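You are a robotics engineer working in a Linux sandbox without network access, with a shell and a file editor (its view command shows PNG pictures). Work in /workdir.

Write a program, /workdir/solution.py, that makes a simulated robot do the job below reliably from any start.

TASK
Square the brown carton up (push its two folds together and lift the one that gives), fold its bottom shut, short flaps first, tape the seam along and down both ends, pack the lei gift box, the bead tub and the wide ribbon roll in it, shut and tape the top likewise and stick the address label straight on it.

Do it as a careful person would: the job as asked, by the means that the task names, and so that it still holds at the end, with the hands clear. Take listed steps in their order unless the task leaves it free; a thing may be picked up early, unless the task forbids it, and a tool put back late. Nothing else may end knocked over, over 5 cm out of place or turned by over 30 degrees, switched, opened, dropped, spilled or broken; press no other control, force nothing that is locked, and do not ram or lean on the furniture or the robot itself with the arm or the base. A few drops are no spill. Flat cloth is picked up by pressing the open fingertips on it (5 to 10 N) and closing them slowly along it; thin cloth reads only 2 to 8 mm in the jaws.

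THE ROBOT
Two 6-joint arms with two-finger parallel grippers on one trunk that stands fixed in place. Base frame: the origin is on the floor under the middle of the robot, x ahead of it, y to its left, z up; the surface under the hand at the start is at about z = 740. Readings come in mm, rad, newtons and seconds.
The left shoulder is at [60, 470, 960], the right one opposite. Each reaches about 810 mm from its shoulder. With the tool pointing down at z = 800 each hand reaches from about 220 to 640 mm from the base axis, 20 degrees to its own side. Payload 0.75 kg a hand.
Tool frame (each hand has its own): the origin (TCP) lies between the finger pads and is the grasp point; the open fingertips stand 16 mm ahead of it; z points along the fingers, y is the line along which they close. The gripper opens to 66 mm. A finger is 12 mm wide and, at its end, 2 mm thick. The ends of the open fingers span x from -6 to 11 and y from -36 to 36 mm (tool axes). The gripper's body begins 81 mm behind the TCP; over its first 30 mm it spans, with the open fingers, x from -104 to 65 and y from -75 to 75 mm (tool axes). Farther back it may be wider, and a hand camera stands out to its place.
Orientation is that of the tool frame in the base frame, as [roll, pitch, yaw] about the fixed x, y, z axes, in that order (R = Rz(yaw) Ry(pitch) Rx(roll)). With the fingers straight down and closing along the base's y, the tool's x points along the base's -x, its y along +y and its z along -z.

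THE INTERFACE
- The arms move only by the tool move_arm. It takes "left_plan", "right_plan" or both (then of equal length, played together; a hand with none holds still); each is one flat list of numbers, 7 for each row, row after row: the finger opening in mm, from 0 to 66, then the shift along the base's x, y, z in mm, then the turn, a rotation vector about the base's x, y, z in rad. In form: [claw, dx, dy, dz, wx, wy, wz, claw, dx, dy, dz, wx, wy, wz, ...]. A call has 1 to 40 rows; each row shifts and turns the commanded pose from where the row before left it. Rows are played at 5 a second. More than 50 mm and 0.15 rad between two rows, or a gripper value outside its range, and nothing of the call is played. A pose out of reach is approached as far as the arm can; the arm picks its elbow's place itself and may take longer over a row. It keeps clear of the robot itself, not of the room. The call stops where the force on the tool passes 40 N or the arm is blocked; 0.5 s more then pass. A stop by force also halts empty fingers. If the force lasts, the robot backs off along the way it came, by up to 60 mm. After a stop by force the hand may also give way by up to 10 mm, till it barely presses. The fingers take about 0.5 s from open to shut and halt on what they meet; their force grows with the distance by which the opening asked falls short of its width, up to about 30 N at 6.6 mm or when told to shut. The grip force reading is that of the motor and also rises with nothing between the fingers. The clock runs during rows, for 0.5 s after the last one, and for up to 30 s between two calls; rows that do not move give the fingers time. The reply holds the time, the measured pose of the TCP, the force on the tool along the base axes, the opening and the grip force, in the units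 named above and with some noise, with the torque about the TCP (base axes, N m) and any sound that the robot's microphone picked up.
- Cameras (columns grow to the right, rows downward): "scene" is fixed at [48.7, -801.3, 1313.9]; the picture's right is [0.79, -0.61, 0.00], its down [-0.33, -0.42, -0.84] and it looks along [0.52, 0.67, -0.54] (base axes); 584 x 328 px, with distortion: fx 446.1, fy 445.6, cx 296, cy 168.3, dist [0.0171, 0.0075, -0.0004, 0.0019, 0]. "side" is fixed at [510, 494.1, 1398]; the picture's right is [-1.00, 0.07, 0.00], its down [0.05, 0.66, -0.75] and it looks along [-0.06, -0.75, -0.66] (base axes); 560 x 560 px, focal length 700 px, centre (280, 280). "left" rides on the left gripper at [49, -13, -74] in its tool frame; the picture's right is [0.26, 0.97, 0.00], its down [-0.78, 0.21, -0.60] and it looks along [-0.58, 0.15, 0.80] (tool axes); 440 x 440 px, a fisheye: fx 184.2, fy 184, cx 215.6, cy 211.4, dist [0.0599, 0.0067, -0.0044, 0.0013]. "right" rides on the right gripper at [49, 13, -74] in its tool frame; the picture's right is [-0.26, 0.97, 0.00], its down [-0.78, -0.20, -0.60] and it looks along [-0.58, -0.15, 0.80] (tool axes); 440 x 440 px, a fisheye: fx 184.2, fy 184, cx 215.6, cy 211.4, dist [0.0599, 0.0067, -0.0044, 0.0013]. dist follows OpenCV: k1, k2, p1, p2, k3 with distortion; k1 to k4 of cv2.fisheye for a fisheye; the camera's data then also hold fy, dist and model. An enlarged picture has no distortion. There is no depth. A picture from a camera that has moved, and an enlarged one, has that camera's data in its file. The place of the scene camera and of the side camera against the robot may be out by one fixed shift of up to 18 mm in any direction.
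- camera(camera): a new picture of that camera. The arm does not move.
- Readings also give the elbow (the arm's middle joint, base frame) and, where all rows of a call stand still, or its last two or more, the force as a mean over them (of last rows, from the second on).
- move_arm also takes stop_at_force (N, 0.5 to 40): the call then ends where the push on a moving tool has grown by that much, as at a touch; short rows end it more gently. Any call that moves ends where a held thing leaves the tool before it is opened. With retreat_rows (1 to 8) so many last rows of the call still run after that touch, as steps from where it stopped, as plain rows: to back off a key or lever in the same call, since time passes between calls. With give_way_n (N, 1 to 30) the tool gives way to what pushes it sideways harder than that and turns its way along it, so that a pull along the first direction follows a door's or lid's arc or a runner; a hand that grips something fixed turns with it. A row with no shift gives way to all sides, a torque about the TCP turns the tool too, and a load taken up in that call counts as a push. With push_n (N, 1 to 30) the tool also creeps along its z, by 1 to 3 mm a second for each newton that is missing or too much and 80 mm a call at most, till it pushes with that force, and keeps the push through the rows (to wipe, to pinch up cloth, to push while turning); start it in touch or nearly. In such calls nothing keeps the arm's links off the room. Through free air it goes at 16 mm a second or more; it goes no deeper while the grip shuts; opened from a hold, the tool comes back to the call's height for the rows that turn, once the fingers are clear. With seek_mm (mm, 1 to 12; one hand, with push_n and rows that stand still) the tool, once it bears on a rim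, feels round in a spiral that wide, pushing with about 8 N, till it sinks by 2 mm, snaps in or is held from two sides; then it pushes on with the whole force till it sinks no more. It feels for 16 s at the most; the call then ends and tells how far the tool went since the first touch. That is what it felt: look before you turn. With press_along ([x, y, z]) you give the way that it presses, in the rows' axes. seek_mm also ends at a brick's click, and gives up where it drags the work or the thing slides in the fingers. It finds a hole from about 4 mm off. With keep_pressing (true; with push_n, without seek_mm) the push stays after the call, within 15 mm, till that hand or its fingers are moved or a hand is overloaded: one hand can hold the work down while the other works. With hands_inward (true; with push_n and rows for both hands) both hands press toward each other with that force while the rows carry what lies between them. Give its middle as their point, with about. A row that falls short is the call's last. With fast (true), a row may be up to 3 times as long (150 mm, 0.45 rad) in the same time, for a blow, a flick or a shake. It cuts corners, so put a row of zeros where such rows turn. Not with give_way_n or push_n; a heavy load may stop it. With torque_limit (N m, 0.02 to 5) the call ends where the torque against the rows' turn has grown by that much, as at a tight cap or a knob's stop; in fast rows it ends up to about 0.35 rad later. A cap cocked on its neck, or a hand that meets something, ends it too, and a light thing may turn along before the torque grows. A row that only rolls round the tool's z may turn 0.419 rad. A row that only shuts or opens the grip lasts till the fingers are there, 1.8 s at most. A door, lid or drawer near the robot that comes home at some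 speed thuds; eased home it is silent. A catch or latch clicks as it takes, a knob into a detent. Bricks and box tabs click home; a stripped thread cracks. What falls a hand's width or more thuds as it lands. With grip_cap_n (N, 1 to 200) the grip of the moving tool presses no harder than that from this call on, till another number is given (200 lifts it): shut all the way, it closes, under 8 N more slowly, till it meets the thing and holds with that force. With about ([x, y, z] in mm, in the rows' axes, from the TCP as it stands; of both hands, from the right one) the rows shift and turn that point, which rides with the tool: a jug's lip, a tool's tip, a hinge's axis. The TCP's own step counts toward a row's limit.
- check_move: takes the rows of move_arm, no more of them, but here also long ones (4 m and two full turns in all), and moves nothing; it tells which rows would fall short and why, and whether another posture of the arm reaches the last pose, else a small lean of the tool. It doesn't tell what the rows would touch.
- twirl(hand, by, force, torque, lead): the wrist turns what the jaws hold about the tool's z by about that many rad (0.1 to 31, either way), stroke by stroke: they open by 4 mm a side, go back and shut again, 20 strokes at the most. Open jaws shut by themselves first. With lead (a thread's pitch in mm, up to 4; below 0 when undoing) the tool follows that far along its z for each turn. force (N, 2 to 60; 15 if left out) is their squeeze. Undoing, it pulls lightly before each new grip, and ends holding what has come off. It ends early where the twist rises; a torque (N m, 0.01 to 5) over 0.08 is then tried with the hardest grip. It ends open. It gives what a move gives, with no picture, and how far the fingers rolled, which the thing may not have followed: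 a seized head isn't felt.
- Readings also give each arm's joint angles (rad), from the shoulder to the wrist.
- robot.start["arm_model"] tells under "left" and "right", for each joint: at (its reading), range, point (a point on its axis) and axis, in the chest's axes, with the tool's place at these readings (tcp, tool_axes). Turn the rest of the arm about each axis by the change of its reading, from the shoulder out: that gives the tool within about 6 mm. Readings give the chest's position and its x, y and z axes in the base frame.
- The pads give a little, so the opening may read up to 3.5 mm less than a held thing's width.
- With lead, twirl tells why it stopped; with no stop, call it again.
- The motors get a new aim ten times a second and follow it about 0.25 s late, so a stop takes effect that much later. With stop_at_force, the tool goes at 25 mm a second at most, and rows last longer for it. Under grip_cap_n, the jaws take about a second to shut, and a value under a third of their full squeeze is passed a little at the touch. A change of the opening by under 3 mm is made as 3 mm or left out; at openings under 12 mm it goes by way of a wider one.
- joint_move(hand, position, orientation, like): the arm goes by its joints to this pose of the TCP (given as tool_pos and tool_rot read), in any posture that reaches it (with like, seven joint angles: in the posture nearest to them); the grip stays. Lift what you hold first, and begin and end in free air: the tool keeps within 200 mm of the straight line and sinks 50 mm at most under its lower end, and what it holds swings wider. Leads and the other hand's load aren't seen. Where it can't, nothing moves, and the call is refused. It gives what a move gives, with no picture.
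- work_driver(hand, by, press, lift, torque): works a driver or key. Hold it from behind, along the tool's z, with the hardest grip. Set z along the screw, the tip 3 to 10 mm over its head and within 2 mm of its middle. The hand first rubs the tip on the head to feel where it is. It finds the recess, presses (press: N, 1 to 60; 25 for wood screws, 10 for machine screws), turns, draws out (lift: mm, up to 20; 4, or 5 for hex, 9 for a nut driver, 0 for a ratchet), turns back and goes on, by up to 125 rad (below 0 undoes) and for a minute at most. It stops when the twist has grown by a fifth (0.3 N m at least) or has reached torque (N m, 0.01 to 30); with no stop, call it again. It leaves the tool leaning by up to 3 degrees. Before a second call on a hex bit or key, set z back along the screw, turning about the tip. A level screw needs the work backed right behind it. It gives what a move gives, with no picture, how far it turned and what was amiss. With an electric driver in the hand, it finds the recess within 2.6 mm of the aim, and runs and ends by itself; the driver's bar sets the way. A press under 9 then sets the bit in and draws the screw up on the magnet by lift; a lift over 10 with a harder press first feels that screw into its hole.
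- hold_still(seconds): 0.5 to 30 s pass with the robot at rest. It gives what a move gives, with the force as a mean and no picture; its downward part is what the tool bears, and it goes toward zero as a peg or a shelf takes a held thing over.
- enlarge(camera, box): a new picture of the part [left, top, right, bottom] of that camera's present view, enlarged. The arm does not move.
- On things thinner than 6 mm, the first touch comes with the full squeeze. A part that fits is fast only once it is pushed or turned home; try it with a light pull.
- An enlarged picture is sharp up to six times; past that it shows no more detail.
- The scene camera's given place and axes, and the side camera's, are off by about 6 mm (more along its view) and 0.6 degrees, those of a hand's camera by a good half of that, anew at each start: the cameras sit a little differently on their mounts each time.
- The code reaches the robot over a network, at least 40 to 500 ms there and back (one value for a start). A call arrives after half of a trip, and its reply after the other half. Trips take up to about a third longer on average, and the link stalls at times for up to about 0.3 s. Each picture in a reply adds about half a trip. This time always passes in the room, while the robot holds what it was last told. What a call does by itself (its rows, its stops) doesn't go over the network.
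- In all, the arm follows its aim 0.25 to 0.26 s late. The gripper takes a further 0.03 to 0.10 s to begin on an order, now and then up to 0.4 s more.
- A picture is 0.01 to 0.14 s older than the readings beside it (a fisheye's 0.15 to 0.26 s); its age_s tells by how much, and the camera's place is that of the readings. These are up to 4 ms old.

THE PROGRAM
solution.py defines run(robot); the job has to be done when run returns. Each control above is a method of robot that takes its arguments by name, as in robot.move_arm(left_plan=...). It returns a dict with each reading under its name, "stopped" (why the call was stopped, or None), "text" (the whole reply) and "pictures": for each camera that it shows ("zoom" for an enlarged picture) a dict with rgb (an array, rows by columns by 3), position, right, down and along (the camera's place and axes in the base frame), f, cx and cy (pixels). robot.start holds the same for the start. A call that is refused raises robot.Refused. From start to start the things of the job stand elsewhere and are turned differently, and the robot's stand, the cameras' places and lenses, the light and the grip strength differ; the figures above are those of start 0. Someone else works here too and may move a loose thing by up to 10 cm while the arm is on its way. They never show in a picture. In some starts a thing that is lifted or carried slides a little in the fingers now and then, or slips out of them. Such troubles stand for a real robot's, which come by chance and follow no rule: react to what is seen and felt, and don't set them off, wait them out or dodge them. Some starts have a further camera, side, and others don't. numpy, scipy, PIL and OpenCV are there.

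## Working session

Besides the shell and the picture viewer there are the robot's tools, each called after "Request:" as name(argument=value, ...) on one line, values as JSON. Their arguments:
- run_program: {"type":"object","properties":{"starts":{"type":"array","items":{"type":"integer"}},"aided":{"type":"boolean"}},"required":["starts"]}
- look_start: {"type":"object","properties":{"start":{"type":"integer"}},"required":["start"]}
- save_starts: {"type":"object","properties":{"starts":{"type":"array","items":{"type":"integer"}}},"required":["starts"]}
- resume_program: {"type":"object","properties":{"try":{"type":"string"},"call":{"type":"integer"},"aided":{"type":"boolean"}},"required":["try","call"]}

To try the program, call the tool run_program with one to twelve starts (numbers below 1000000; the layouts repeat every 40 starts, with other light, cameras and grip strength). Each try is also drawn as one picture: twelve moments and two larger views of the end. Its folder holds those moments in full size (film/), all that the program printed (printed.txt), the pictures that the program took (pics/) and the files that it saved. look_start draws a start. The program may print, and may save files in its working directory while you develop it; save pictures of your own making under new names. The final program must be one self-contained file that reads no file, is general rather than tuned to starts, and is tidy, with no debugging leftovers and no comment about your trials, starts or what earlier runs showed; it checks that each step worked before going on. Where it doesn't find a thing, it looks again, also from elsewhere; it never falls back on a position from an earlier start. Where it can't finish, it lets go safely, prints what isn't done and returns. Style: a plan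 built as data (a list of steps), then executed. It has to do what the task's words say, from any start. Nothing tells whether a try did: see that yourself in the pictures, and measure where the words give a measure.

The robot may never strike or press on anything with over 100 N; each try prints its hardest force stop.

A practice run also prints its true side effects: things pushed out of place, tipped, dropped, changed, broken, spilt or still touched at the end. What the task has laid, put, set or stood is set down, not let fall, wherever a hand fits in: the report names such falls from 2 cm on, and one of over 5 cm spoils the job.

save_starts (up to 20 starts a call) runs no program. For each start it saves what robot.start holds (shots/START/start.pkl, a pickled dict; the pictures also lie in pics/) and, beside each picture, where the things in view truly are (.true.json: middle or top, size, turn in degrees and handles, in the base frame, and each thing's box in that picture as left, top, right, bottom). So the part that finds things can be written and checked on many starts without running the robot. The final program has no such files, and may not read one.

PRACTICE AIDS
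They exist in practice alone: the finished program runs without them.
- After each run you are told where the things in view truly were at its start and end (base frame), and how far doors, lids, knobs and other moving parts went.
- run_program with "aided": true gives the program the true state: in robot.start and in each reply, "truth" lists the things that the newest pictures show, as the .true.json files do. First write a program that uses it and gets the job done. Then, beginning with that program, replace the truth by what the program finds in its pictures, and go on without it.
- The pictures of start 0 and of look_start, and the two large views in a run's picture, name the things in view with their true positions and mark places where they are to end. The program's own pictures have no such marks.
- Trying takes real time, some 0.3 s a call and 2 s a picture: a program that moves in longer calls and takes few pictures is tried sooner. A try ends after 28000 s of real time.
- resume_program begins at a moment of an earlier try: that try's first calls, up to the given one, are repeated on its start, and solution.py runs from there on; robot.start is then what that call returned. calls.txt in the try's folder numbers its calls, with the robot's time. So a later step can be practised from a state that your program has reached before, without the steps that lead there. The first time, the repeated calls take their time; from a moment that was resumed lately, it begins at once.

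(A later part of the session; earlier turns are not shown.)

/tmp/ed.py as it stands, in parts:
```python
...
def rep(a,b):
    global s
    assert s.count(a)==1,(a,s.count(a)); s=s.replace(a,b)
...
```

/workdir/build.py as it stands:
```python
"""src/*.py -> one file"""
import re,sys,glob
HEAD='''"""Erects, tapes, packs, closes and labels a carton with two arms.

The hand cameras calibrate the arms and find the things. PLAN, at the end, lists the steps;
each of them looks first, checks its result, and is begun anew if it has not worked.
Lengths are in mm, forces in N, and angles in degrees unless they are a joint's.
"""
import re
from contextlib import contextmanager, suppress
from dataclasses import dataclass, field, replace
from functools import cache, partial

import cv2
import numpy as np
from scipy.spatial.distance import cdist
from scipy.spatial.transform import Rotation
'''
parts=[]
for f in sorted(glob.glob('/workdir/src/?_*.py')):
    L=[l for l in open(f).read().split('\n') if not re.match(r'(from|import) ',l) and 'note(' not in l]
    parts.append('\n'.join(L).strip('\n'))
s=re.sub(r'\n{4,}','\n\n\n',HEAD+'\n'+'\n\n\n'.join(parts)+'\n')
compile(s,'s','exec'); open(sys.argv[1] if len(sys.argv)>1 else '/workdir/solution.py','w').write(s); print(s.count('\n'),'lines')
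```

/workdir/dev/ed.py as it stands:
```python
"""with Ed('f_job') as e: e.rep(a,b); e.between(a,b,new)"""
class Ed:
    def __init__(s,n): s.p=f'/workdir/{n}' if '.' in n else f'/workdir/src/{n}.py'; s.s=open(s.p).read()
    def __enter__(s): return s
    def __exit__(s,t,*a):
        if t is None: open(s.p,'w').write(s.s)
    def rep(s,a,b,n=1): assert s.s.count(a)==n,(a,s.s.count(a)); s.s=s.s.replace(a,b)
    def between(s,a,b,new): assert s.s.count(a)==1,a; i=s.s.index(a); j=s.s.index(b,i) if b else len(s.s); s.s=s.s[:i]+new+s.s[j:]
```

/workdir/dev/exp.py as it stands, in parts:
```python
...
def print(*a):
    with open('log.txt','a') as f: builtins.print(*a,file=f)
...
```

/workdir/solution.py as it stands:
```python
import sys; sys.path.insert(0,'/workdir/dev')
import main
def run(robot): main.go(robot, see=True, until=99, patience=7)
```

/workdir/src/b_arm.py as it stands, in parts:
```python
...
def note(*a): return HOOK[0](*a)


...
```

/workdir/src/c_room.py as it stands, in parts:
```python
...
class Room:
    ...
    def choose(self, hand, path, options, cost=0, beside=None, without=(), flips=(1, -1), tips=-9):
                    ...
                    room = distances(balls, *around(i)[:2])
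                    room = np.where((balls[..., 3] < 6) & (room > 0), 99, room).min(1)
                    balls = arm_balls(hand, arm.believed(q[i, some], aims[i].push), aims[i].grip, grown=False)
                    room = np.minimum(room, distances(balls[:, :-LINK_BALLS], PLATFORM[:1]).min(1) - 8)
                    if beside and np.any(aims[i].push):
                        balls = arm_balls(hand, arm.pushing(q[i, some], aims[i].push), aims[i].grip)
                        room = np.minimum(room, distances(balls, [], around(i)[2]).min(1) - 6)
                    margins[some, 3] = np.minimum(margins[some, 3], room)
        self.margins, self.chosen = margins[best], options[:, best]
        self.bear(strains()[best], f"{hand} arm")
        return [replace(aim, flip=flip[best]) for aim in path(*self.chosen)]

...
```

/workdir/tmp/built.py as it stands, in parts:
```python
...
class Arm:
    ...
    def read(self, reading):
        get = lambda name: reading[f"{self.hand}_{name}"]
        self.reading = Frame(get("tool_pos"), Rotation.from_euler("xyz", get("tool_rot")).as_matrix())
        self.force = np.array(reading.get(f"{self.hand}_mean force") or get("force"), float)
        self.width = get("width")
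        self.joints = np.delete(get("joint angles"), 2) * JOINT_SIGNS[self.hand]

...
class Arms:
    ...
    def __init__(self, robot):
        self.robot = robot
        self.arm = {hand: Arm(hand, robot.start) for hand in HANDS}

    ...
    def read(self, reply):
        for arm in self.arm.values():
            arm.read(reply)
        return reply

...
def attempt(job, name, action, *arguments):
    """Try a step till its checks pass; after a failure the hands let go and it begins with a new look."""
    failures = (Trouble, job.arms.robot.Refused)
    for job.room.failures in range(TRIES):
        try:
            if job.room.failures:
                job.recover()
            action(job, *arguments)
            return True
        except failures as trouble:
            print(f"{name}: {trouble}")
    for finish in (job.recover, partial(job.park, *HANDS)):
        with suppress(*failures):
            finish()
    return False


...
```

```bash
cd /workdir && cat > tmp/e7.py <<'EOF'
from ed import *
with Ed('b_arm') as e:
    e.rep('''        self.robot = robot
''','''        self.robot, self.time = robot, robot.start["time"]
''')
    e.rep('''        for arm in self.arm.values():
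            arm.read(reply)
''','''        self.time = reply["time"]
        for arm in self.arm.values():
            arm.read(reply)
''')
with Ed('g_plan') as e:
    e.rep('''            print(f"{name}: {trouble}")''','''            print(f"At {job.arms.time:.0f} s, trying to {name}: {trouble}")''')
    e.rep('''            return
''','''            return
    print(f"Done after {job.arms.time:.0f} s.")
''')
EOF
PYTHONPATH=dev python3 tmp/e7.py; python3 build.py; rm -rf tmp/src_125; cp -r src tmp/src_125; grep -n "HOOK\|note" solution.py; tail -32 solution.py; cat > tmp/undefined.py <<'EOF'
import ast,builtins,sys
s=open('/workdir/solution.py').read(); t=ast.parse(s)
stored={n.id for n in ast.walk(t) if isinstance(n,ast.Name) and isinstance(n.ctx,ast.Store)}|{n.name for n in ast.walk(t) if isinstance(n,(ast.FunctionDef,ast.ClassDef))}|{a.arg for a in ast.walk(t) if isinstance(a,ast.arg)}|{(a.asname or a.name) for a in ast.walk(t) if isinstance(a,ast.alias)}
loaded={n.id for n in ast.walk(t) if isinstance(n,ast.Name) and isinstance(n.ctx,ast.Load)}
attrs={n.attr for n in ast.walk(t) if isinstance(n,ast.Attribute) and isinstance(n.ctx,ast.Load)}
print('undefined',loaded-stored-set(dir(builtins))); print('unused',stored-loaded-attrs)
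print('attrs never read',{n.attr for n in ast.walk(t) if isinstance(n,ast.Attribute) and isinstance(n.ctx,ast.Store)}-attrs)
EOF
python3 tmp/undefined.py; python3 -c "import solution"
```

```text
2299 lines
    ("take the label off its backing", Job.take_label),
    ("lay it on the carton", Job.lay_label),
    ("press it on", Job.press_label),
    ("put the tape gun back", Job.restore_gun),
    ("take the hands away", Job.park, *HANDS),
]


def attempt(job, name, action, *arguments):
    """Try a step till its checks pass; after a failure the hands let go and it begins with a new look."""
    failures = (Trouble, job.arms.robot.Refused)
    for job.room.failures in range(TRIES):
        try:
            if job.room.failures:
                job.recover()
            action(job, *arguments)
            return True
        except failures as trouble:
            print(f"At {job.arms.time:.0f} s, trying to {name}: {trouble}")
    for finish in (job.recover, partial(job.park, *HANDS)):
        with suppress(*failures):
            finish()
    return False


def run(robot):
    job = Job(robot)
    for number, step in enumerate(PLAN):
        if not attempt(job, *step):
            print("Not done: " + "; ".join(name for name, *_ in PLAN[number:]))
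            return
    print(f"Done after {job.arms.time:.0f} s.")
undefined {'trouble'}
unused {'__init__', 'run', '__call__', '_', '__matmul__', '__getitem__'}
attrs never read {'margins', 'force'}
```

```bash
cd /workdir && cat > tmp/e8.py <<'EOF'
from ed import *
with Ed('b_arm') as e:
    e.rep('''get("force"), float)
''','''get("force"), float)   # note(
''')
with Ed('c_room') as e:
    e.rep('''        self.margins, self.chosen = margins[best], options[:, best]
''','''        self.margins = margins[best]   # note(
        self.chosen = options[:, best]
''')
EOF
PYTHONPATH=dev python3 tmp/e8.py; python3 build.py; rm -rf tmp/src_125; cp -r src tmp/src_125; cp solution.py tmp/sol_125.py; python3 tmp/undefined.py; python3 -c "import solution"; grep -n "#" solution.py | grep -iv "^[0-9]*:# ---" | grep -i "start\|run \|trial\|earlier" 
```

```text
2298 lines
undefined {'trouble'}
unused {'__matmul__', '__init__', '__call__', 'run', '__getitem__', '_'}
attrs never read set()
```

Request:
run_program(starts=[80,81,82,83,84,85,86,87,89,91,79,100], aided=false)

```text
start 80: the program ran to its end; ended at 2133 s after 935 calls; force stops 0; side effects: none; picture: runs/125_start80/film.png
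truly, at the start (base frame, mm): brown carton middle [479.0, -214.0, 742.0], turned -106.0 degrees; lei gift box middle [385.0, 120.0, 763.0], turned -3.0 degrees; brown carton inside top [436.0, -202.0, 818.0], turned -106.0 degrees; bead tub middle [337.0, 49.0, 767.0], turned -5.0 degrees; wide ribbon roll middle [419.0, 42.0, 764.0], turned -15.0 degrees; address label middle [539.0, 20.0, 815.0], turned -90.0 degrees; order tray middle [382.0, 80.0, 746.0], turned -5.0 degrees; brown carton left bottom flap middle [407.0, -157.0, 748.0], turned to 0.0 degrees (shut 90.0, open 0.0); brown carton front bottom flap middle [394.0, -190.0, 742.0], turned to 0.0 degrees (shut 90.0, open 0.0); brown carton left wall middle [489.0, -180.0, 748.0], turned to 2.0 degrees (shut 90.0, open 0.0); brown carton back bottom flap middle [352.0, -334.0, 751.0], turned to 0.0 degrees (shut 90.0, open 0.0); label feeder middle [565.0, 20.0, 777.0], turned -90.0 degrees; brown carton back wall middle [438.0, -358.0, 751.0], turned to 178.0 degrees (shut 90.0, open 0.0); brown carton right bottom flap middle [346.0, -368.0, 744.0], turned to -0.0 degrees (shut 90.0, open 0.0); brown carton left top flap middle [570.0, -204.0, 748.0], turned to 0.0 degrees (shut 90.0, open 0.0); brown carton right wall middle [428.0, -392.0, 744.0], turned to 2.0 degrees (shut 90.0, open 0.0)
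truly, at the end (base frame, mm): brown carton middle [408.0, -137.0, 792.0], turned -52.0 degrees; lei gift box middle [346.0, -190.0, 762.0], turned -141.0 degrees; brown carton inside top [348.0, -185.0, 748.0], turned -52.0 degrees; bead tub middle [324.0, -207.0, 804.0], turned -151.0 degrees; wide ribbon roll middle [371.0, -169.0, 801.0], turned -20.0 degrees; address label middle [376.0, -166.0, 845.0], turned -141.0 degrees; brown carton right top flap middle [394.0, -245.0, 839.0], turned to 90.8 degrees (shut 90.0, open 0.0); brown carton right wall middle [418.0, -274.0, 792.0], turned to 88.4 degrees (shut 90.0, open 0.0); red tape gun middle [456.0, -619.0, 769.0], turned 0.0 degrees; brown carton back top flap middle [320.0, -212.0, 843.0], turned to 90.3 degrees (shut 90.0, open 0.0); brown carton back wall middle [290.0, -236.0, 792.0], turned to 91.6 degrees (shut 90.0, open 0.0); brown carton front top flap middle [378.0, -161.0, 843.0], turned to 90.3 degrees (shut 90.0, open 0.0); order tray middle [382.0, 80.0, 746.0], turned -5.0 degrees; brown carton back bottom flap middle [320.0, -212.0, 742.0], turned to 90.0 degrees (shut 90.0, open 0.0); brown carton left top flap middle [304.0, -128.0, 839.0], turned to 90.3 degrees (shut 90.0, open 0.0); brown carton front bottom flap middle [378.0, -161.0, 742.0], turned to 90.0 degrees (shut 90.0, open 0.0)
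truly, parts that move: brown carton left bottom flap turns from 90 (shut) to 0 (open) degrees: 0 at the start, 0 to 154.6 on the way, 89.8 at the end; brown carton front bottom flap turns from 90 (shut) to 0 (open) degrees: 0 at the start, -3.7 to 90.5 on the way, 90 at the end; brown carton left wall turns from 90 (shut) to 0 (open) degrees: 2 at the start, 2 to 129.5 on the way, 88.4 at the end; brown carton back bottom flap turns from 90 (shut) to 0 (open) degrees: 0 at the start, -6 to 90.5 on the way, 90 at the end; brown carton back wall turns from 90 (shut) to 0 (open) degrees: 178 at the start, 50.5 to 178 on the way, 91.6 at the end; brown carton right bottom flap turns from 90 (shut) to 0 (open) degrees: -0 at the start, -2 to 155.1 on the way, 89.7 at the end; brown carton left top flap turns from 90 (shut) to 0 (open) degrees: 0 at the start, -0.3 to 154.1 on the way, 90.3 at the end; brown carton right wall turns from 90 (shut) to 0 (open) degrees: 2 at the start, 2 to 129.5 on the way, 88.4 at the end
At 769 s, trying to tape the bottom: the roller is not on the carton
At 1313 s, trying to pack the lei gift box: the carton is not where it was
At 1730 s, trying to tape the top: a move ended early: stopped in row 5 (right hand): the held thing left the tool; the commanded pose is now the measured one
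Done after 2133 s.

start 81: the program ran to its end; ended at 2464 s after 1136 calls; force stops 0; side effects: none; picture: runs/125_start81/film.png
truly, at the start (base frame, mm): brown carton middle [474.0, -146.0, 742.0], turned -111.0 degrees; lei gift box middle [406.0, 129.0, 763.0], turned -95.0 degrees; brown carton inside top [432.0, -130.0, 818.0], turned -111.0 degrees; bead tub middle [336.0, 180.0, 767.0], turned -97.0 degrees; wide ribbon roll middle [326.0, 99.0, 764.0], turned -107.0 degrees; address label middle [549.0, 123.0, 815.0], turned -85.0 degrees; brown carton back bottom flap middle [337.0, -253.0, 751.0], turned to 0.0 degrees (shut 90.0, open 0.0); order tray middle [366.0, 134.0, 746.0], turned -97.0 degrees; brown carton front bottom flap middle [391.0, -113.0, 742.0], turned to 0.0 degrees (shut 90.0, open 0.0); brown carton left bottom flap middle [408.0, -82.0, 748.0], turned to 0.0 degrees (shut 90.0, open 0.0); brown carton back wall middle [420.0, -285.0, 751.0], turned to 178.0 degrees (shut 90.0, open 0.0); brown carton left wall middle [487.0, -113.0, 748.0], turned to 2.0 degrees (shut 90.0, open 0.0); label feeder middle [575.0, 125.0, 777.0], turned -85.0 degrees; brown carton back top flap middle [502.0, -318.0, 751.0], turned to 0.0 degrees (shut 90.0, open 0.0); brown carton front top flap middle [557.0, -178.0, 742.0], turned to 0.0 degrees (shut 90.0, open 0.0); brown carton left top flap middle [566.0, -144.0, 748.0], turned to 0.0 degrees (shut 90.0, open 0.0)
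truly, at the end (base frame, mm): brown carton middle [415.0, -82.0, 792.0], turned -42.0 degrees; lei gift box middle [373.0, -140.0, 762.0], turned -132.0 degrees; brown carton inside top [363.0, -139.0, 748.0], turned -42.0 degrees; bead tub middle [349.0, -167.0, 804.0], turned 177.0 degrees; wide ribbon roll middle [389.0, -124.0, 801.0], turned -119.0 degrees; address label middle [389.0, -116.0, 845.0], turned -132.0 degrees; red tape gun middle [444.0, -498.0, 769.0], turned 8.0 degrees; order tray middle [366.0, 134.0, 746.0], turned -97.0 degrees; brown carton right top flap middle [419.0, -192.0, 838.0], turned to 91.4 degrees (shut 90.0, open 0.0); brown carton back top flap middle [342.0, -172.0, 843.0], turned to 90.2 degrees (shut 90.0, open 0.0); brown carton right wall middle [449.0, -216.0, 792.0], turned to 87.4 degrees (shut 90.0, open 0.0); brown carton back wall middle [317.0, -200.0, 792.0], turned to 92.6 degrees (shut 90.0, open 0.0); label feeder middle [575.0, 125.0, 777.0], turned -85.0 degrees; brown carton front top flap middle [389.0, -110.0, 843.0], turned to 90.3 degrees (shut 90.0, open 0.0); brown carton back bottom flap middle [342.0, -172.0, 742.0], turned to 90.0 degrees (shut 90.0, open 0.0); brown carton left top flap middle [312.0, -90.0, 839.0], turned to 90.7 degrees (shut 90.0, open 0.0)
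truly, parts that move: brown carton back bottom flap turns from 90 (shut) to 0 (open) degrees: 0 at the start, -9.2 to 90.4 on the way, 90 at the end; brown carton front bottom flap turns from 90 (shut) to 0 (open) degrees: 0 at the start, -4.7 to 90.4 on the way, 90 at the end; brown carton left bottom flap turns from 90 (shut) to 0 (open) degrees: 0 at the start, 0 to 152 on the way, 89.7 at the end; brown carton back wall turns from 90 (shut) to 0 (open) degrees: 178 at the start, 49.6 to 178 on the way, 92.6 at the end; brown carton left wall turns from 90 (shut) to 0 (open) degrees: 2 at the start, 2 to 130.4 on the way, 87.4 at the end; brown carton back top flap turns from 90 (shut) to 0 (open) degrees: 0 at the start, -18.9 to 90.4 on the way, 90.2 at the end; brown carton front top flap turns from 90 (shut) to 0 (open) degrees: 0 at the start, -87.8 to 90.4 on the way, 90.3 at the end; brown carton left top flap turns from 90 (shut) to 0 (open) degrees: 0 at the start, 0 to 150.5 on the way, 90.7 at the end
At 701 s, trying to tape the bottom: the roller is not on the carton
At 1322 s, trying to pack the lei gift box: the carton does not slide
At 1522 s, trying to pack the lei gift box: the carton does not slide
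At 1618 s, trying to pack the lei gift box: a move ended early: stopped in row 4 (right hand): the held thing left the tool; the commanded pose is now the measured one
At 1975 s, trying to fold the top's far long flap: a move ended early: {'left': "row 1 (row 1: the arm would meet the robot's body; short by 9.0 mm and 0.14 rad)"}
Done after 2464 s.

start 82: the program ran to its end; ended at 2229 s after 919 calls; force stops 2, the hardest at 44 N; side effects: none; picture: runs/125_start82/film.png
truly, at the start (base frame, mm): brown carton middle [445.0, -125.0, 742.0], turned -90.0 degrees; lei gift box middle [400.0, 144.0, 763.0], turned -115.0 degrees; brown carton inside top [400.0, -125.0, 818.0], turned -90.0 degrees; bead tub middle [352.0, 215.0, 767.0], turned -117.0 degrees; wide ribbon roll middle [315.0, 142.0, 764.0], turned -127.0 degrees; address label middle [539.0, 120.0, 815.0], turned -90.0 degrees; brown carton left bottom flap middle [360.0, -90.0, 748.0], turned to 0.0 degrees (shut 90.0, open 0.0); brown carton front bottom flap middle [356.0, -125.0, 742.0], turned to 0.0 degrees (shut 90.0, open 0.0); brown carton left wall middle [445.0, -90.0, 748.0], turned to 2.0 degrees (shut 90.0, open 0.0); brown carton back bottom flap middle [356.0, -275.0, 751.0], turned to 0.0 degrees (shut 90.0, open 0.0); brown carton back wall middle [445.0, -275.0, 751.0], turned to 178.0 degrees (shut 90.0, open 0.0); brown carton left top flap middle [530.0, -90.0, 748.0], turned to 0.0 degrees (shut 90.0, open 0.0); brown carton front top flap middle [534.0, -125.0, 742.0], turned to 0.0 degrees (shut 90.0, open 0.0); order tray middle [364.0, 162.0, 746.0], turned -117.0 degrees; brown carton right wall middle [445.0, -310.0, 744.0], turned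 to 2.0 degrees (shut 90.0, open 0.0); brown carton back top flap middle [534.0, -275.0, 751.0], turned to 0.0 degrees (shut 90.0, open 0.0)
truly, at the end (base frame, mm): brown carton middle [418.0, -128.0, 792.0], turned -53.0 degrees; lei gift box middle [356.0, -178.0, 762.0], turned -143.0 degrees; brown carton inside top [356.0, -173.0, 748.0], turned -53.0 degrees; bead tub middle [335.0, -197.0, 804.0], turned 68.0 degrees; wide ribbon roll middle [380.0, -161.0, 801.0], turned 107.0 degrees; address label middle [386.0, -160.0, 845.0], turned -145.0 degrees; red tape gun middle [454.0, -521.0, 769.0], turned 0.0 degrees; brown carton right top flap middle [401.0, -236.0, 839.0], turned to 90.4 degrees (shut 90.0, open 0.0); brown carton right wall middle [425.0, -266.0, 792.0], turned to 87.4 degrees (shut 90.0, open 0.0); order tray middle [364.0, 162.0, 746.0], turned -117.0 degrees; brown carton back top flap middle [329.0, -202.0, 843.0], turned to 90.3 degrees (shut 90.0, open 0.0); brown carton back wall middle [298.0, -225.0, 792.0], turned to 92.6 degrees (shut 90.0, open 0.0); brown carton front top flap middle [387.0, -150.0, 843.0], turned to 90.3 degrees (shut 90.0, open 0.0); label feeder middle [565.0, 120.0, 777.0], turned -90.0 degrees; brown carton back bottom flap middle [329.0, -202.0, 742.0], turned to 90.0 degrees (shut 90.0, open 0.0); brown carton left top flap middle [315.0, -116.0, 837.0], turned to 92.5 degrees (shut 90.0, open 0.0)
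truly, parts that move: brown carton left bottom flap turns from 90 (shut) to 0 (open) degrees: 0 at the start, -0.7 to 155.1 on the way, 89.9 at the end; brown carton front bottom flap turns from 90 (shut) to 0 (open) degrees: 0 at the start, -6.7 to 90.4 on the way, 90 at the end; brown carton left wall turns from 90 (shut) to 0 (open) degrees: 2 at the start, 2 to 126.1 on the way, 87.4 at the end; brown carton back bottom flap turns from 90 (shut) to 0 (open) degrees: 0 at the start, -12.1 to 90.4 on the way, 90 at the end; brown carton back wall turns from 90 (shut) to 0 (open) degrees: 178 at the start, 53.9 to 178 on the way, 92.6 at the end; brown carton left top flap turns from 90 (shut) to 0 (open) degrees: 0 at the start, 0 to 158.2 on the way, 92.5 at the end; brown carton front top flap turns from 90 (shut) to 0 (open) degrees: 0 at the start, -88.5 to 90.4 on the way, 90.3 at the end; brown carton right wall turns from 90 (shut) to 0 (open) degrees: 2 at the start, 2 to 126.1 on the way, 87.4 at the end
At 353 s, trying to square the carton up: a move ended early: stopped in row 12 (right hand): the force on the tool passed its limit at 44 N (the readings are from after the stop); the commanded pose is now the measured one
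At 409 s, trying to square the carton up: a move ended early: stopped in row 14 (right hand): the force on the tool passed its limit at 40 N (the readings are from after the stop); the commanded pose is now the measured one
At 1411 s, trying to pack the ribbon roll: the ribbon roll was not where it had been
Done after 2229 s.

start 83: the program ran to its end; ended at 2161 s after 946 calls; force stops 0; side effects: none; picture: runs/125_start83/film.png
truly, at the start (base frame, mm): lei gift box middle [455.0, 159.0, 763.0], turned -95.0 degrees; brown carton inside top [433.0, -96.0, 818.0], turned -103.0 degrees; bead tub middle [386.0, 209.0, 767.0], turned -97.0 degrees; wide ribbon roll middle [376.0, 128.0, 764.0], turned -107.0 degrees; address label middle [605.0, 178.0, 815.0], turned -73.0 degrees; brown carton left bottom flap middle [401.0, -53.0, 748.0], turned to 0.0 degrees (shut 90.0, open 0.0); brown carton front bottom flap middle [390.0, -86.0, 742.0], turned to 0.0 degrees (shut 90.0, open 0.0); brown carton back bottom flap middle [356.0, -233.0, 751.0], turned to 0.0 degrees (shut 90.0, open 0.0); brown carton left wall middle [484.0, -72.0, 748.0], turned to 2.0 degrees (shut 90.0, open 0.0); order tray middle [415.0, 163.0, 746.0], turned -97.0 degrees; brown carton right bottom flap middle [352.0, -268.0, 744.0], turned to -0.0 degrees (shut 90.0, open 0.0); brown carton back wall middle [443.0, -252.0, 751.0], turned to 178.0 degrees (shut 90.0, open 0.0); brown carton right wall middle [435.0, -287.0, 744.0], turned to 2.0 degrees (shut 90.0, open 0.0); brown carton left top flap middle [567.0, -91.0, 748.0], turned to 0.0 degrees (shut 90.0, open 0.0); brown carton front top flap middle [563.0, -126.0, 742.0], turned to 0.0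 degrees (shut 90.0, open 0.0); brown carton back top flap middle [530.0, -272.0, 751.0], turned to 0.0 degrees (shut 90.0, open 0.0)
truly, at the end (base frame, mm): brown carton middle [430.0, -89.0, 792.0], turned -43.0 degrees; lei gift box middle [377.0, -150.0, 762.0], turned -132.0 degrees; brown carton inside top [378.0, -146.0, 748.0], turned -43.0 degrees; bead tub middle [359.0, -172.0, 804.0], turned 56.0 degrees; wide ribbon roll middle [399.0, -129.0, 801.0], turned -118.0 degrees; address label middle [400.0, -117.0, 845.0], turned -134.0 degrees; red tape gun middle [518.0, -509.0, 769.0], turned 0.0 degrees; order tray middle [415.0, 163.0, 746.0], turned -97.0 degrees; brown carton right top flap middle [433.0, -199.0, 838.0], turned to 91.9 degrees (shut 90.0, open 0.0); brown carton back top flap middle [356.0, -178.0, 843.0], turned to 90.2 degrees (shut 90.0, open 0.0); brown carton right wall middle [462.0, -224.0, 792.0], turned to 87.4 degrees (shut 90.0, open 0.0); brown carton back wall middle [330.0, -206.0, 792.0], turned to 92.6 degrees (shut 90.0, open 0.0); label feeder middle [630.0, 186.0, 777.0], turned -73.0 degrees; brown carton right bottom flap middle [433.0, -199.0, 745.0], turned to 89.7 degrees (shut 90.0, open 0.0); brown carton front top flap middle [404.0, -117.0, 843.0], turned to 90.3 degrees (shut 90.0, open 0.0); brown carton back bottom flap middle [356.0, -178.0, 742.0], turned to 90.0 degrees (shut 90.0, open 0.0)
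truly, parts that move: brown carton left bottom flap turns from 90 (shut) to 0 (open) degrees: 0 at the start, 0 to 153 on the way, 89.7 at the end; brown carton front bottom flap turns from 90 (shut) to 0 (open) degrees: 0 at the start, -6.9 to 90.4 on the way, 90 at the end; brown carton back bottom flap turns from 90 (shut) to 0 (open) degrees: 0 at the start, -12.1 to 90.4 on the way, 90 at the end; brown carton left wall turns from 90 (shut) to 0 (open) degrees: 2 at the start, 2 to 128.5 on the way, 87.4 at the end; brown carton right bottom flap turns from 90 (shut) to 0 (open) degrees: -0 at the start, -0 to 154.3 on the way, 89.7 at the end; brown carton back wall turns from 90 (shut) to 0 (open) degrees: 178 at the start, 51.5 to 178 on the way, 92.6 at the end; brown carton right wall turns from 90 (shut) to 0 (open) degrees: 2 at the start, 2 to 128.5 on the way, 87.4 at the end; brown carton left top flap turns from 90 (shut) to 0 (open) degrees: 0 at the start, 0 to 154.5 on the way, 91.5 at the end
At 815 s, trying to tape the bottom: the gun has slid in the fingers
At 1414 s, trying to pack the ribbon roll: the ribbon roll was not where it had been
At 1995 s, trying to tape the top: the gun has slid in the fingers
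Done after 2161 s.

start 84: the program ran to its end; ended at 1874 s after 836 calls; force stops 0; side effects: none; picture: runs/125_start84/film.png
truly, at the start (base frame, mm): brown carton middle [368.0, -68.0, 742.0], turned -109.0 degrees; lei gift box middle [330.0, 128.0, 763.0], turned 180.0 degrees; brown carton inside top [326.0, -54.0, 818.0], turned -109.0 degrees; bead tub middle [374.0, 202.0, 767.0], turned 178.0 degrees; wide ribbon roll middle [292.0, 205.0, 764.0], turned 168.0 degrees; address label middle [526.0, 146.0, 815.0], turned -77.0 degrees; brown carton front top flap middle [453.0, -97.0, 742.0], turned to 0.0 degrees (shut 90.0, open 0.0); brown carton back top flap middle [405.0, -239.0, 751.0], turned to 0.0 degrees (shut 90.0, open 0.0); brown carton left top flap middle [460.0, -62.0, 748.0], turned to 0.0 degrees (shut 90.0, open 0.0); brown carton back wall middle [320.0, -210.0, 751.0], turned to 178.0 degrees (shut 90.0, open 0.0); brown carton left wall middle [380.0, -35.0, 748.0], turned to 2.0 degrees (shut 90.0, open 0.0); brown carton right top flap middle [390.0, -271.0, 744.0], turned to -0.0 degrees (shut 90.0, open 0.0); brown carton right wall middle [309.0, -244.0, 744.0], turned to 2.0 degrees (shut 90.0, open 0.0); brown carton front bottom flap middle [284.0, -40.0, 742.0], turned to 0.0 degrees (shut 90.0, open 0.0); brown carton left bottom flap middle [299.0, -8.0, 748.0], turned to 0.0 degrees (shut 90.0, open 0.0); brown carton back bottom flap middle [236.0, -182.0, 751.0], turned to 0.0 degrees (shut 90.0, open 0.0)
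truly, at the end (base frame, mm): brown carton middle [420.0, -123.0, 792.0], turned -52.0 degrees; lei gift box middle [357.0, -171.0, 762.0], turned -142.0 degrees; brown carton inside top [360.0, -171.0, 748.0], turned -52.0 degrees; bead tub middle [333.0, -191.0, 804.0], turned 139.0 degrees; address label middle [389.0, -147.0, 845.0], turned -141.0 degrees; red tape gun middle [417.0, -534.0, 769.0], turned -15.0 degrees; brown carton right top flap middle [405.0, -228.0, 835.0], turned to 95.5 degrees (shut 90.0, open 0.0); brown carton right wall middle [429.0, -258.0, 792.0], turned to 90.2 degrees (shut 90.0, open 0.0); order tray middle [331.0, 168.0, 746.0], turned 178.0 degrees; brown carton back top flap middle [329.0, -194.0, 843.0], turned to 90.4 degrees (shut 90.0, open 0.0); brown carton back wall middle [299.0, -218.0, 792.0], turned to 89.8 degrees (shut 90.0, open 0.0); label feeder middle [552.0, 151.0, 777.0], turned -77.0 degrees; brown carton right bottom flap middle [405.0, -228.0, 745.0], turned to 89.7 degrees (shut 90.0, open 0.0); brown carton front top flap middle [390.0, -147.0, 843.0], turned to 90.6 degrees (shut 90.0, open 0.0); brown carton back bottom flap middle [329.0, -194.0, 742.0], turned to 90.0 degrees (shut 90.0, open 0.0); brown carton left top flap middle [313.0, -113.0, 836.0], turned to 94.8 degrees (shut 90.0, open 0.0)
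truly, parts that move: brown carton front top flap turns from 90 (shut) to 0 (open) degrees: 0 at the start, -89 to 90.8 on the way, 90.6 at the end; brown carton back top flap turns from 90 (shut) to 0 (open) degrees: 0 at the start, -20.6 to 90.7 on the way, 90.4 at the end; brown carton left top flap turns from 90 (shut) to 0 (open) degrees: 0 at the start, 0 to 158.2 on the way, 94.8 at the end; brown carton back wall turns from 90 (shut) to 0 (open) degrees: 178 at the start, 46.4 to 178 on the way, 89.8 at the end; brown carton left wall turns from 90 (shut) to 0 (open) degrees: 2 at the start, 2 to 133.6 on the way, 90.2 at the end; brown carton right top flap turns from 90 (shut) to 0 (open) degrees: -0 at the start, -0 to 155.8 on the way, 95.5 at the end; brown carton right wall turns from 90 (shut) to 0 (open) degrees: 2 at the start, 2 to 133.6 on the way, 90.2 at the end; brown carton front bottom flap turns from 90 (shut) to 0 (open) degrees: 0 at the start, -1.8 to 90.5 on the way, 90 at the end
Done after 1874 s.

start 85: the program ran to its end; ended at 2595 s after 1048 calls; force stops 0; side effects: none; picture: runs/125_start85/film.png
truly, at the start (base frame, mm): brown carton middle [457.0, -86.0, 742.0], turned -90.0 degrees; lei gift box middle [465.0, 178.0, 763.0], turned -91.0 degrees; brown carton inside top [412.0, -86.0, 818.0], turned -90.0 degrees; bead tub middle [393.0, 224.0, 767.0], turned -93.0 degrees; wide ribbon roll middle [388.0, 142.0, 764.0], turned -103.0 degrees; address label middle [596.0, 155.0, 815.0], turned -74.0 degrees; order tray middle [425.0, 180.0, 746.0], turned -93.0 degrees; brown carton front bottom flap middle [368.0, -86.0, 742.0], turned to 0.0 degrees (shut 90.0, open 0.0); brown carton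 left bottom flap middle [372.0, -51.0, 748.0], turned to 0.0 degrees (shut 90.0, open 0.0); brown carton back bottom flap middle [367.0, -236.0, 751.0], turned to 0.0 degrees (shut 90.0, open 0.0); brown carton left wall middle [457.0, -51.0, 748.0], turned to 2.0 degrees (shut 90.0, open 0.0); brown carton right bottom flap middle [371.0, -271.0, 744.0], turned to -0.0 degrees (shut 90.0, open 0.0); brown carton back wall middle [456.0, -236.0, 751.0], turned to 178.0 degrees (shut 90.0, open 0.0); brown carton right wall middle [456.0, -272.0, 744.0], turned to 2.0 degrees (shut 90.0, open 0.0); brown carton left top flap middle [542.0, -52.0, 748.0], turned to 0.0 degrees (shut 90.0, open 0.0); brown carton front top flap middle [546.0, -87.0, 742.0], turned to 0.0 degrees (shut 90.0, open 0.0)
truly, at the end (base frame, mm): brown carton middle [427.0, -121.0, 792.0], turned -49.0 degrees; lei gift box middle [373.0, -179.0, 762.0], turned -137.0 degrees; brown carton inside top [369.0, -171.0, 748.0], turned -49.0 degrees; bead tub middle [350.0, -195.0, 804.0], turned 81.0 degrees; wide ribbon roll middle [393.0, -154.0, 801.0], turned 180.0 degrees; address label middle [402.0, -151.0, 845.0], turned -139.0 degrees; red tape gun middle [501.0, -479.0, 769.0], turned 7.0 degrees; brown carton right top flap middle [419.0, -230.0, 838.0], turned to 92.3 degrees (shut 90.0, open 0.0); order tray middle [425.0, 180.0, 746.0], turned -93.0 degrees; brown carton right wall middle [445.0, -258.0, 792.0], turned to 87.4 degrees (shut 90.0, open 0.0); brown carton back top flap middle [345.0, -202.0, 843.0], turned to 90.3 degrees (shut 90.0, open 0.0); brown carton back wall middle [316.0, -227.0, 792.0], turned to 92.6 degrees (shut 90.0, open 0.0); brown carton front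 top flap middle [398.0, -146.0, 843.0], turned to 90.3 degrees (shut 90.0, open 0.0); label feeder middle [621.0, 162.0, 777.0], turned -74.0 degrees; brown carton back bottom flap middle [345.0, -202.0, 742.0], turned to 90.0 degrees (shut 90.0, open 0.0); brown carton left top flap middle [324.0, -117.0, 839.0], turned to 90.4 degrees (shut 90.0, open 0.0)
truly, parts that move: brown carton front bottom flap turns from 90 (shut) to 0 (open) degrees: 0 at the start, -4.2 to 90.4 on the way, 90 at the end; brown carton left bottom flap turns from 90 (shut) to 0 (open) degrees: 0 at the start, 0 to 149.6 on the way, 89.7 at the end; brown carton back bottom flap turns from 90 (shut) to 0 (open) degrees: 0 at the start, -10 to 90.4 on the way, 90 at the end; brown carton left wall turns from 90 (shut) to 0 (open) degrees: 2 at the start, 2 to 127.4 on the way, 87.4 at the end; brown carton right bottom flap turns from 90 (shut) to 0 (open) degrees: -0 at the start, -0 to 154.4 on the way, 89.7 at the end; brown carton back wall turns from 90 (shut) to 0 (open) degrees: 178 at the start, 52.6 to 178 on the way, 92.6 at the end; brown carton right wall turns from 90 (shut) to 0 (open) degrees: 2 at the start, 2 to 127.4 on the way, 87.4 at the end; brown carton left top flap turns from 90 (shut) to 0 (open) degrees: 0 at the start, 0 to 151.4 on the way, 90.4 at the end
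At 866 s, trying to fold the bottom's far long flap: the carton does not slide
At 1244 s, trying to tape the bottom: a move ended early: stopped in row 37 (right hand): the held thing left the tool; the commanded pose is now the measured one
At 1691 s, trying to pack the lei gift box: the carton is not where it was
At 1769 s, trying to pack the lei gift box: the carton is not where it was
Done after 2595 s.

start 86: the program ran to its end; ended at 2088 s after 797 calls; force stops 0; side effects: none; picture: runs/125_start86/film.png
truly, at the start (base frame, mm): brown carton middle [473.0, -192.0, 742.0], turned -89.0 degrees; lei gift box middle [386.0, 115.0, 763.0], turned 5.0 degrees; brown carton inside top [428.0, -192.0, 818.0], turned -89.0 degrees; bead tub middle [348.0, 38.0, 767.0], turned 3.0 degrees; wide ribbon roll middle [430.0, 42.0, 764.0], turned -7.0 degrees; address label middle [549.0, 78.0, 815.0], turned -95.0 degrees; brown carton front bottom flap middle [384.0, -193.0, 742.0], turned to 0.0 degrees (shut 90.0, open 0.0); brown carton left bottom flap middle [388.0, -158.0, 748.0], turned to 0.0 degrees (shut 90.0, open 0.0); brown carton back bottom flap middle [386.0, -343.0, 751.0], turned to 0.0 degrees (shut 90.0, open 0.0); brown carton left wall middle [473.0, -156.0, 748.0], turned to 2.0 degrees (shut 90.0, open 0.0); brown carton right bottom flap middle [390.0, -378.0, 744.0], turned to -0.0 degrees (shut 90.0, open 0.0); brown carton back wall middle [475.0, -341.0, 751.0], turned to 178.0 degrees (shut 90.0, open 0.0); order tray middle [388.0, 75.0, 746.0], turned 3.0 degrees; brown carton right wall middle [475.0, -377.0, 744.0], turned to 2.0 degrees (shut 90.0, open 0.0); brown carton left top flap middle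 [558.0, -155.0, 748.0], turned to 0.0 degrees (shut 90.0, open 0.0); brown carton front top flap middle [562.0, -190.0, 742.0], turned to 0.0 degrees (shut 90.0, open 0.0)
truly, at the end (base frame, mm): brown carton middle [415.0, -128.0, 792.0], turned -47.0 degrees; lei gift box middle [364.0, -185.0, 762.0], turned 43.0 degrees; brown carton inside top [359.0, -181.0, 748.0], turned -47.0 degrees; bead tub middle [342.0, -208.0, 804.0], turned -132.0 degrees; wide ribbon roll middle [386.0, -163.0, 801.0], turned -23.0 degrees; address label middle [385.0, -158.0, 845.0], turned -137.0 degrees; red tape gun middle [450.0, -536.0, 769.0], turned -13.0 degrees; brown carton right top flap middle [410.0, -237.0, 837.0], turned to 92.7 degrees (shut 90.0, open 0.0); brown carton right wall middle [437.0, -264.0, 792.0], turned to 87.9 degrees (shut 90.0, open 0.0); brown carton back top flap middle [334.0, -211.0, 843.0], turned to 90.4 degrees (shut 90.0, open 0.0); brown carton back wall middle [307.0, -237.0, 792.0], turned to 92.1 degrees (shut 90.0, open 0.0); brown carton front top flap middle [387.0, -154.0, 843.0], turned to 90.4 degrees (shut 90.0, open 0.0); order tray middle [388.0, 75.0, 746.0], turned 3.0 degrees; brown carton back bottom flap middle [334.0, -211.0, 742.0], turned to 90.0 degrees (shut 90.0, open 0.0); brown carton left top flap middle [311.0, -128.0, 837.0], turned to 92.6 degrees (shut 90.0, open 0.0); label feeder middle [575.0, 75.0, 777.0], turned -95.0 degrees
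truly, parts that move: brown carton front bottom flap turns from 90 (shut) to 0 (open) degrees: 0 at the start, -3.6 to 90.5 on the way, 90 at the end; brown carton left bottom flap turns from 90 (shut) to 0 (open) degrees: 0 at the start, 0 to 155.9 on the way, 90.4 at the end; brown carton back bottom flap turns from 90 (shut) to 0 (open) degrees: 0 at the start, -8.2 to 90.4 on the way, 90 at the end; brown carton left wall turns from 90 (shut) to 0 (open) degrees: 2 at the start, 2 to 129.2 on the way, 87.9 at the end; brown carton right bottom flap turns from 90 (shut) to 0 (open) degrees: -0 at the start, -0 to 155.6 on the way, 89.7 at the end; brown carton back wall turns from 90 (shut) to 0 (open) degrees: 178 at the start, 50.8 to 178 on the way, 92.1 at the end; brown carton right wall turns from 90 (shut) to 0 (open) degrees: 2 at the start, 2 to 129.2 on the way, 87.9 at the end; brown carton left top flap turns from 90 (shut) to 0 (open) degrees: 0 at the start, 0 to 155.9 on the way, 92.6 at the end
Done after 2088 s.

start 87: the program ran to its end; ended at 1532 s after 603 calls; force stops 0; side effects: none; picture: runs/125_start87/film.png
truly, at the start (base frame, mm): brown carton middle [426.0, -73.0, 742.0], turned -102.0 degrees; lei gift box middle [382.0, 194.0, 763.0], turned -1.0 degrees; brown carton inside top [383.0, -64.0, 818.0], turned -102.0 degrees; bead tub middle [337.0, 122.0, 767.0], turned -3.0 degrees; wide ribbon roll middle [419.0, 118.0, 764.0], turned -13.0 degrees; address label middle [551.0, 183.0, 815.0], turned -107.0 degrees; label feeder middle [576.0, 175.0, 777.0], turned -107.0 degrees; order tray middle [380.0, 155.0, 746.0], turned -3.0 degrees; brown carton back bottom flap middle [309.0, -201.0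, 751.0], turned to 0.0 degrees (shut 90.0, open 0.0); brown carton back wall middle [395.0, -219.0, 751.0], turned to 178.0 degrees (shut 90.0, open 0.0); brown carton front bottom flap middle [339.0, -54.0, 742.0], turned to 0.0 degrees (shut 90.0, open 0.0); brown carton right bottom flap middle [305.0, -236.0, 744.0], turned to -0.0 degrees (shut 90.0, open 0.0); brown carton left bottom flap middle [351.0, -21.0, 748.0], turned to 0.0 degrees (shut 90.0, open 0.0); brown carton left wall middle [434.0, -38.0, 748.0], turned to 2.0 degrees (shut 90.0, open 0.0); brown carton back top flap middle [482.0, -238.0, 751.0], turned to 0.0 degrees (shut 90.0, open 0.0); brown carton front top flap middle [513.0, -91.0, 742.0], turned to 0.0 degrees (shut 90.0, open 0.0)
truly, at the end (base frame, mm): brown carton middle [340.0, -190.0, 792.0], turned -14.0 degrees; lei gift box middle [323.0, 0.0, 759.0], turned -44.0 degrees; brown carton inside top [321.0, -264.0, 748.0], turned -14.0 degrees; bead tub middle [337.0, 122.0, 767.0], turned -3.0 degrees; wide ribbon roll middle [419.0, 118.0, 764.0], turned -13.0 degrees; address label middle [551.0, 183.0, 815.0], turned -107.0 degrees; brown carton back top flap middle [305.0, -345.0, 881.0], turned to -8.6 degrees (shut 90.0, open 0.0); brown carton right top flap middle [432.0, -292.0, 877.0], turned to -0.1 degrees (shut 90.0, open 0.0); brown carton back wall middle [307.0, -340.0, 792.0], turned to 91.6 degrees (shut 90.0, open 0.0); brown carton right wall middle [432.0, -292.0, 792.0], turned to 88.4 degrees (shut 90.0, open 0.0); brown carton left top flap middle [215.0, -238.0, 877.0], turned to -0.0 degrees (shut 90.0, open 0.0); brown carton back bottom flap middle [316.0, -303.0, 742.0], turned to 90.3 degrees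 (shut 90.0, open 0.0); order tray middle [381.0, 155.0, 746.0], turned -3.0 degrees; brown carton right bottom flap middle [395.0, -284.0, 746.0], turned to 90.0 degrees (shut 90.0, open 0.0); red tape gun middle [456.0, -677.0, 769.0], turned 0.0 degrees; brown carton front top flap middle [347.0, -162.0, 868.0], turned to -50.0 degrees (shut 90.0, open 0.0)
truly, parts that move: brown carton back bottom flap turns from 90 (shut) to 0 (open) degrees: 0 at the start, -10.7 to 90.5 on the way, 90.3 at the end; brown carton back wall turns from 90 (shut) to 0 (open) degrees: 178 at the start, 50.7 to 178 on the way, 91.6 at the end; brown carton front bottom flap turns from 90 (shut) to 0 (open) degrees: 0 at the start, -3.8 to 90.5 on the way, 90.3 at the end; brown carton right bottom flap turns from 90 (shut) to 0 (open) degrees: -0 at the start, -0 to 154.3 on the way, 90 at the end; brown carton left bottom flap turns from 90 (shut) to 0 (open) degrees: 0 at the start, 0 to 157.2 on the way, 90 at the end; brown carton left wall turns from 90 (shut) to 0 (open) degrees: 2 at the start, 2 to 129.3 on the way, 88.4 at the end; brown carton back top flap turns from 90 (shut) to 0 (open) degrees: 0 at the start, -21.7 to 2.7 on the way, -8.6 at the end; brown carton front top flap turns from 90 (shut) to 0 (open) degrees: 0 at the start, -89 to 2.6 on the way, -50 at the end
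At 868 s, trying to tape the bottom: a move ended early: stopped in row 4 (right hand): the held thing left the tool; the commanded pose is now the measured one
At 1192 s, trying to pack the lei gift box: the carton is not where it was
At 1231 s, trying to pack the lei gift box: there is no free place on the table
At 1274 s, trying to pack the lei gift box: there is no free place on the table
At 1316 s, trying to pack the lei gift box: there is no free place on the table
At 1360 s, trying to pack the lei gift box: there is no free place on the table
At 1404 s, trying to pack the lei gift box: there is no free place on the table
At 1446 s, trying to pack the lei gift box: there is no free place on the table
At 1489 s, trying to pack the lei gift box: there is no free place on the table
Not done: pack the lei gift box; pack the ribbon roll; pack the bead tub; fold the top's short flaps; fold the top's far long flap; fold the top's near long flap; tape the top; take the label off its backing; lay it on the carton; press it on; put the tape gun back; take the hands away

start 89: the program ran to its end; ended at 1916 s after 885 calls; force stops 1, the hardest at 40 N; side effects: none; picture: runs/125_start89/film.png
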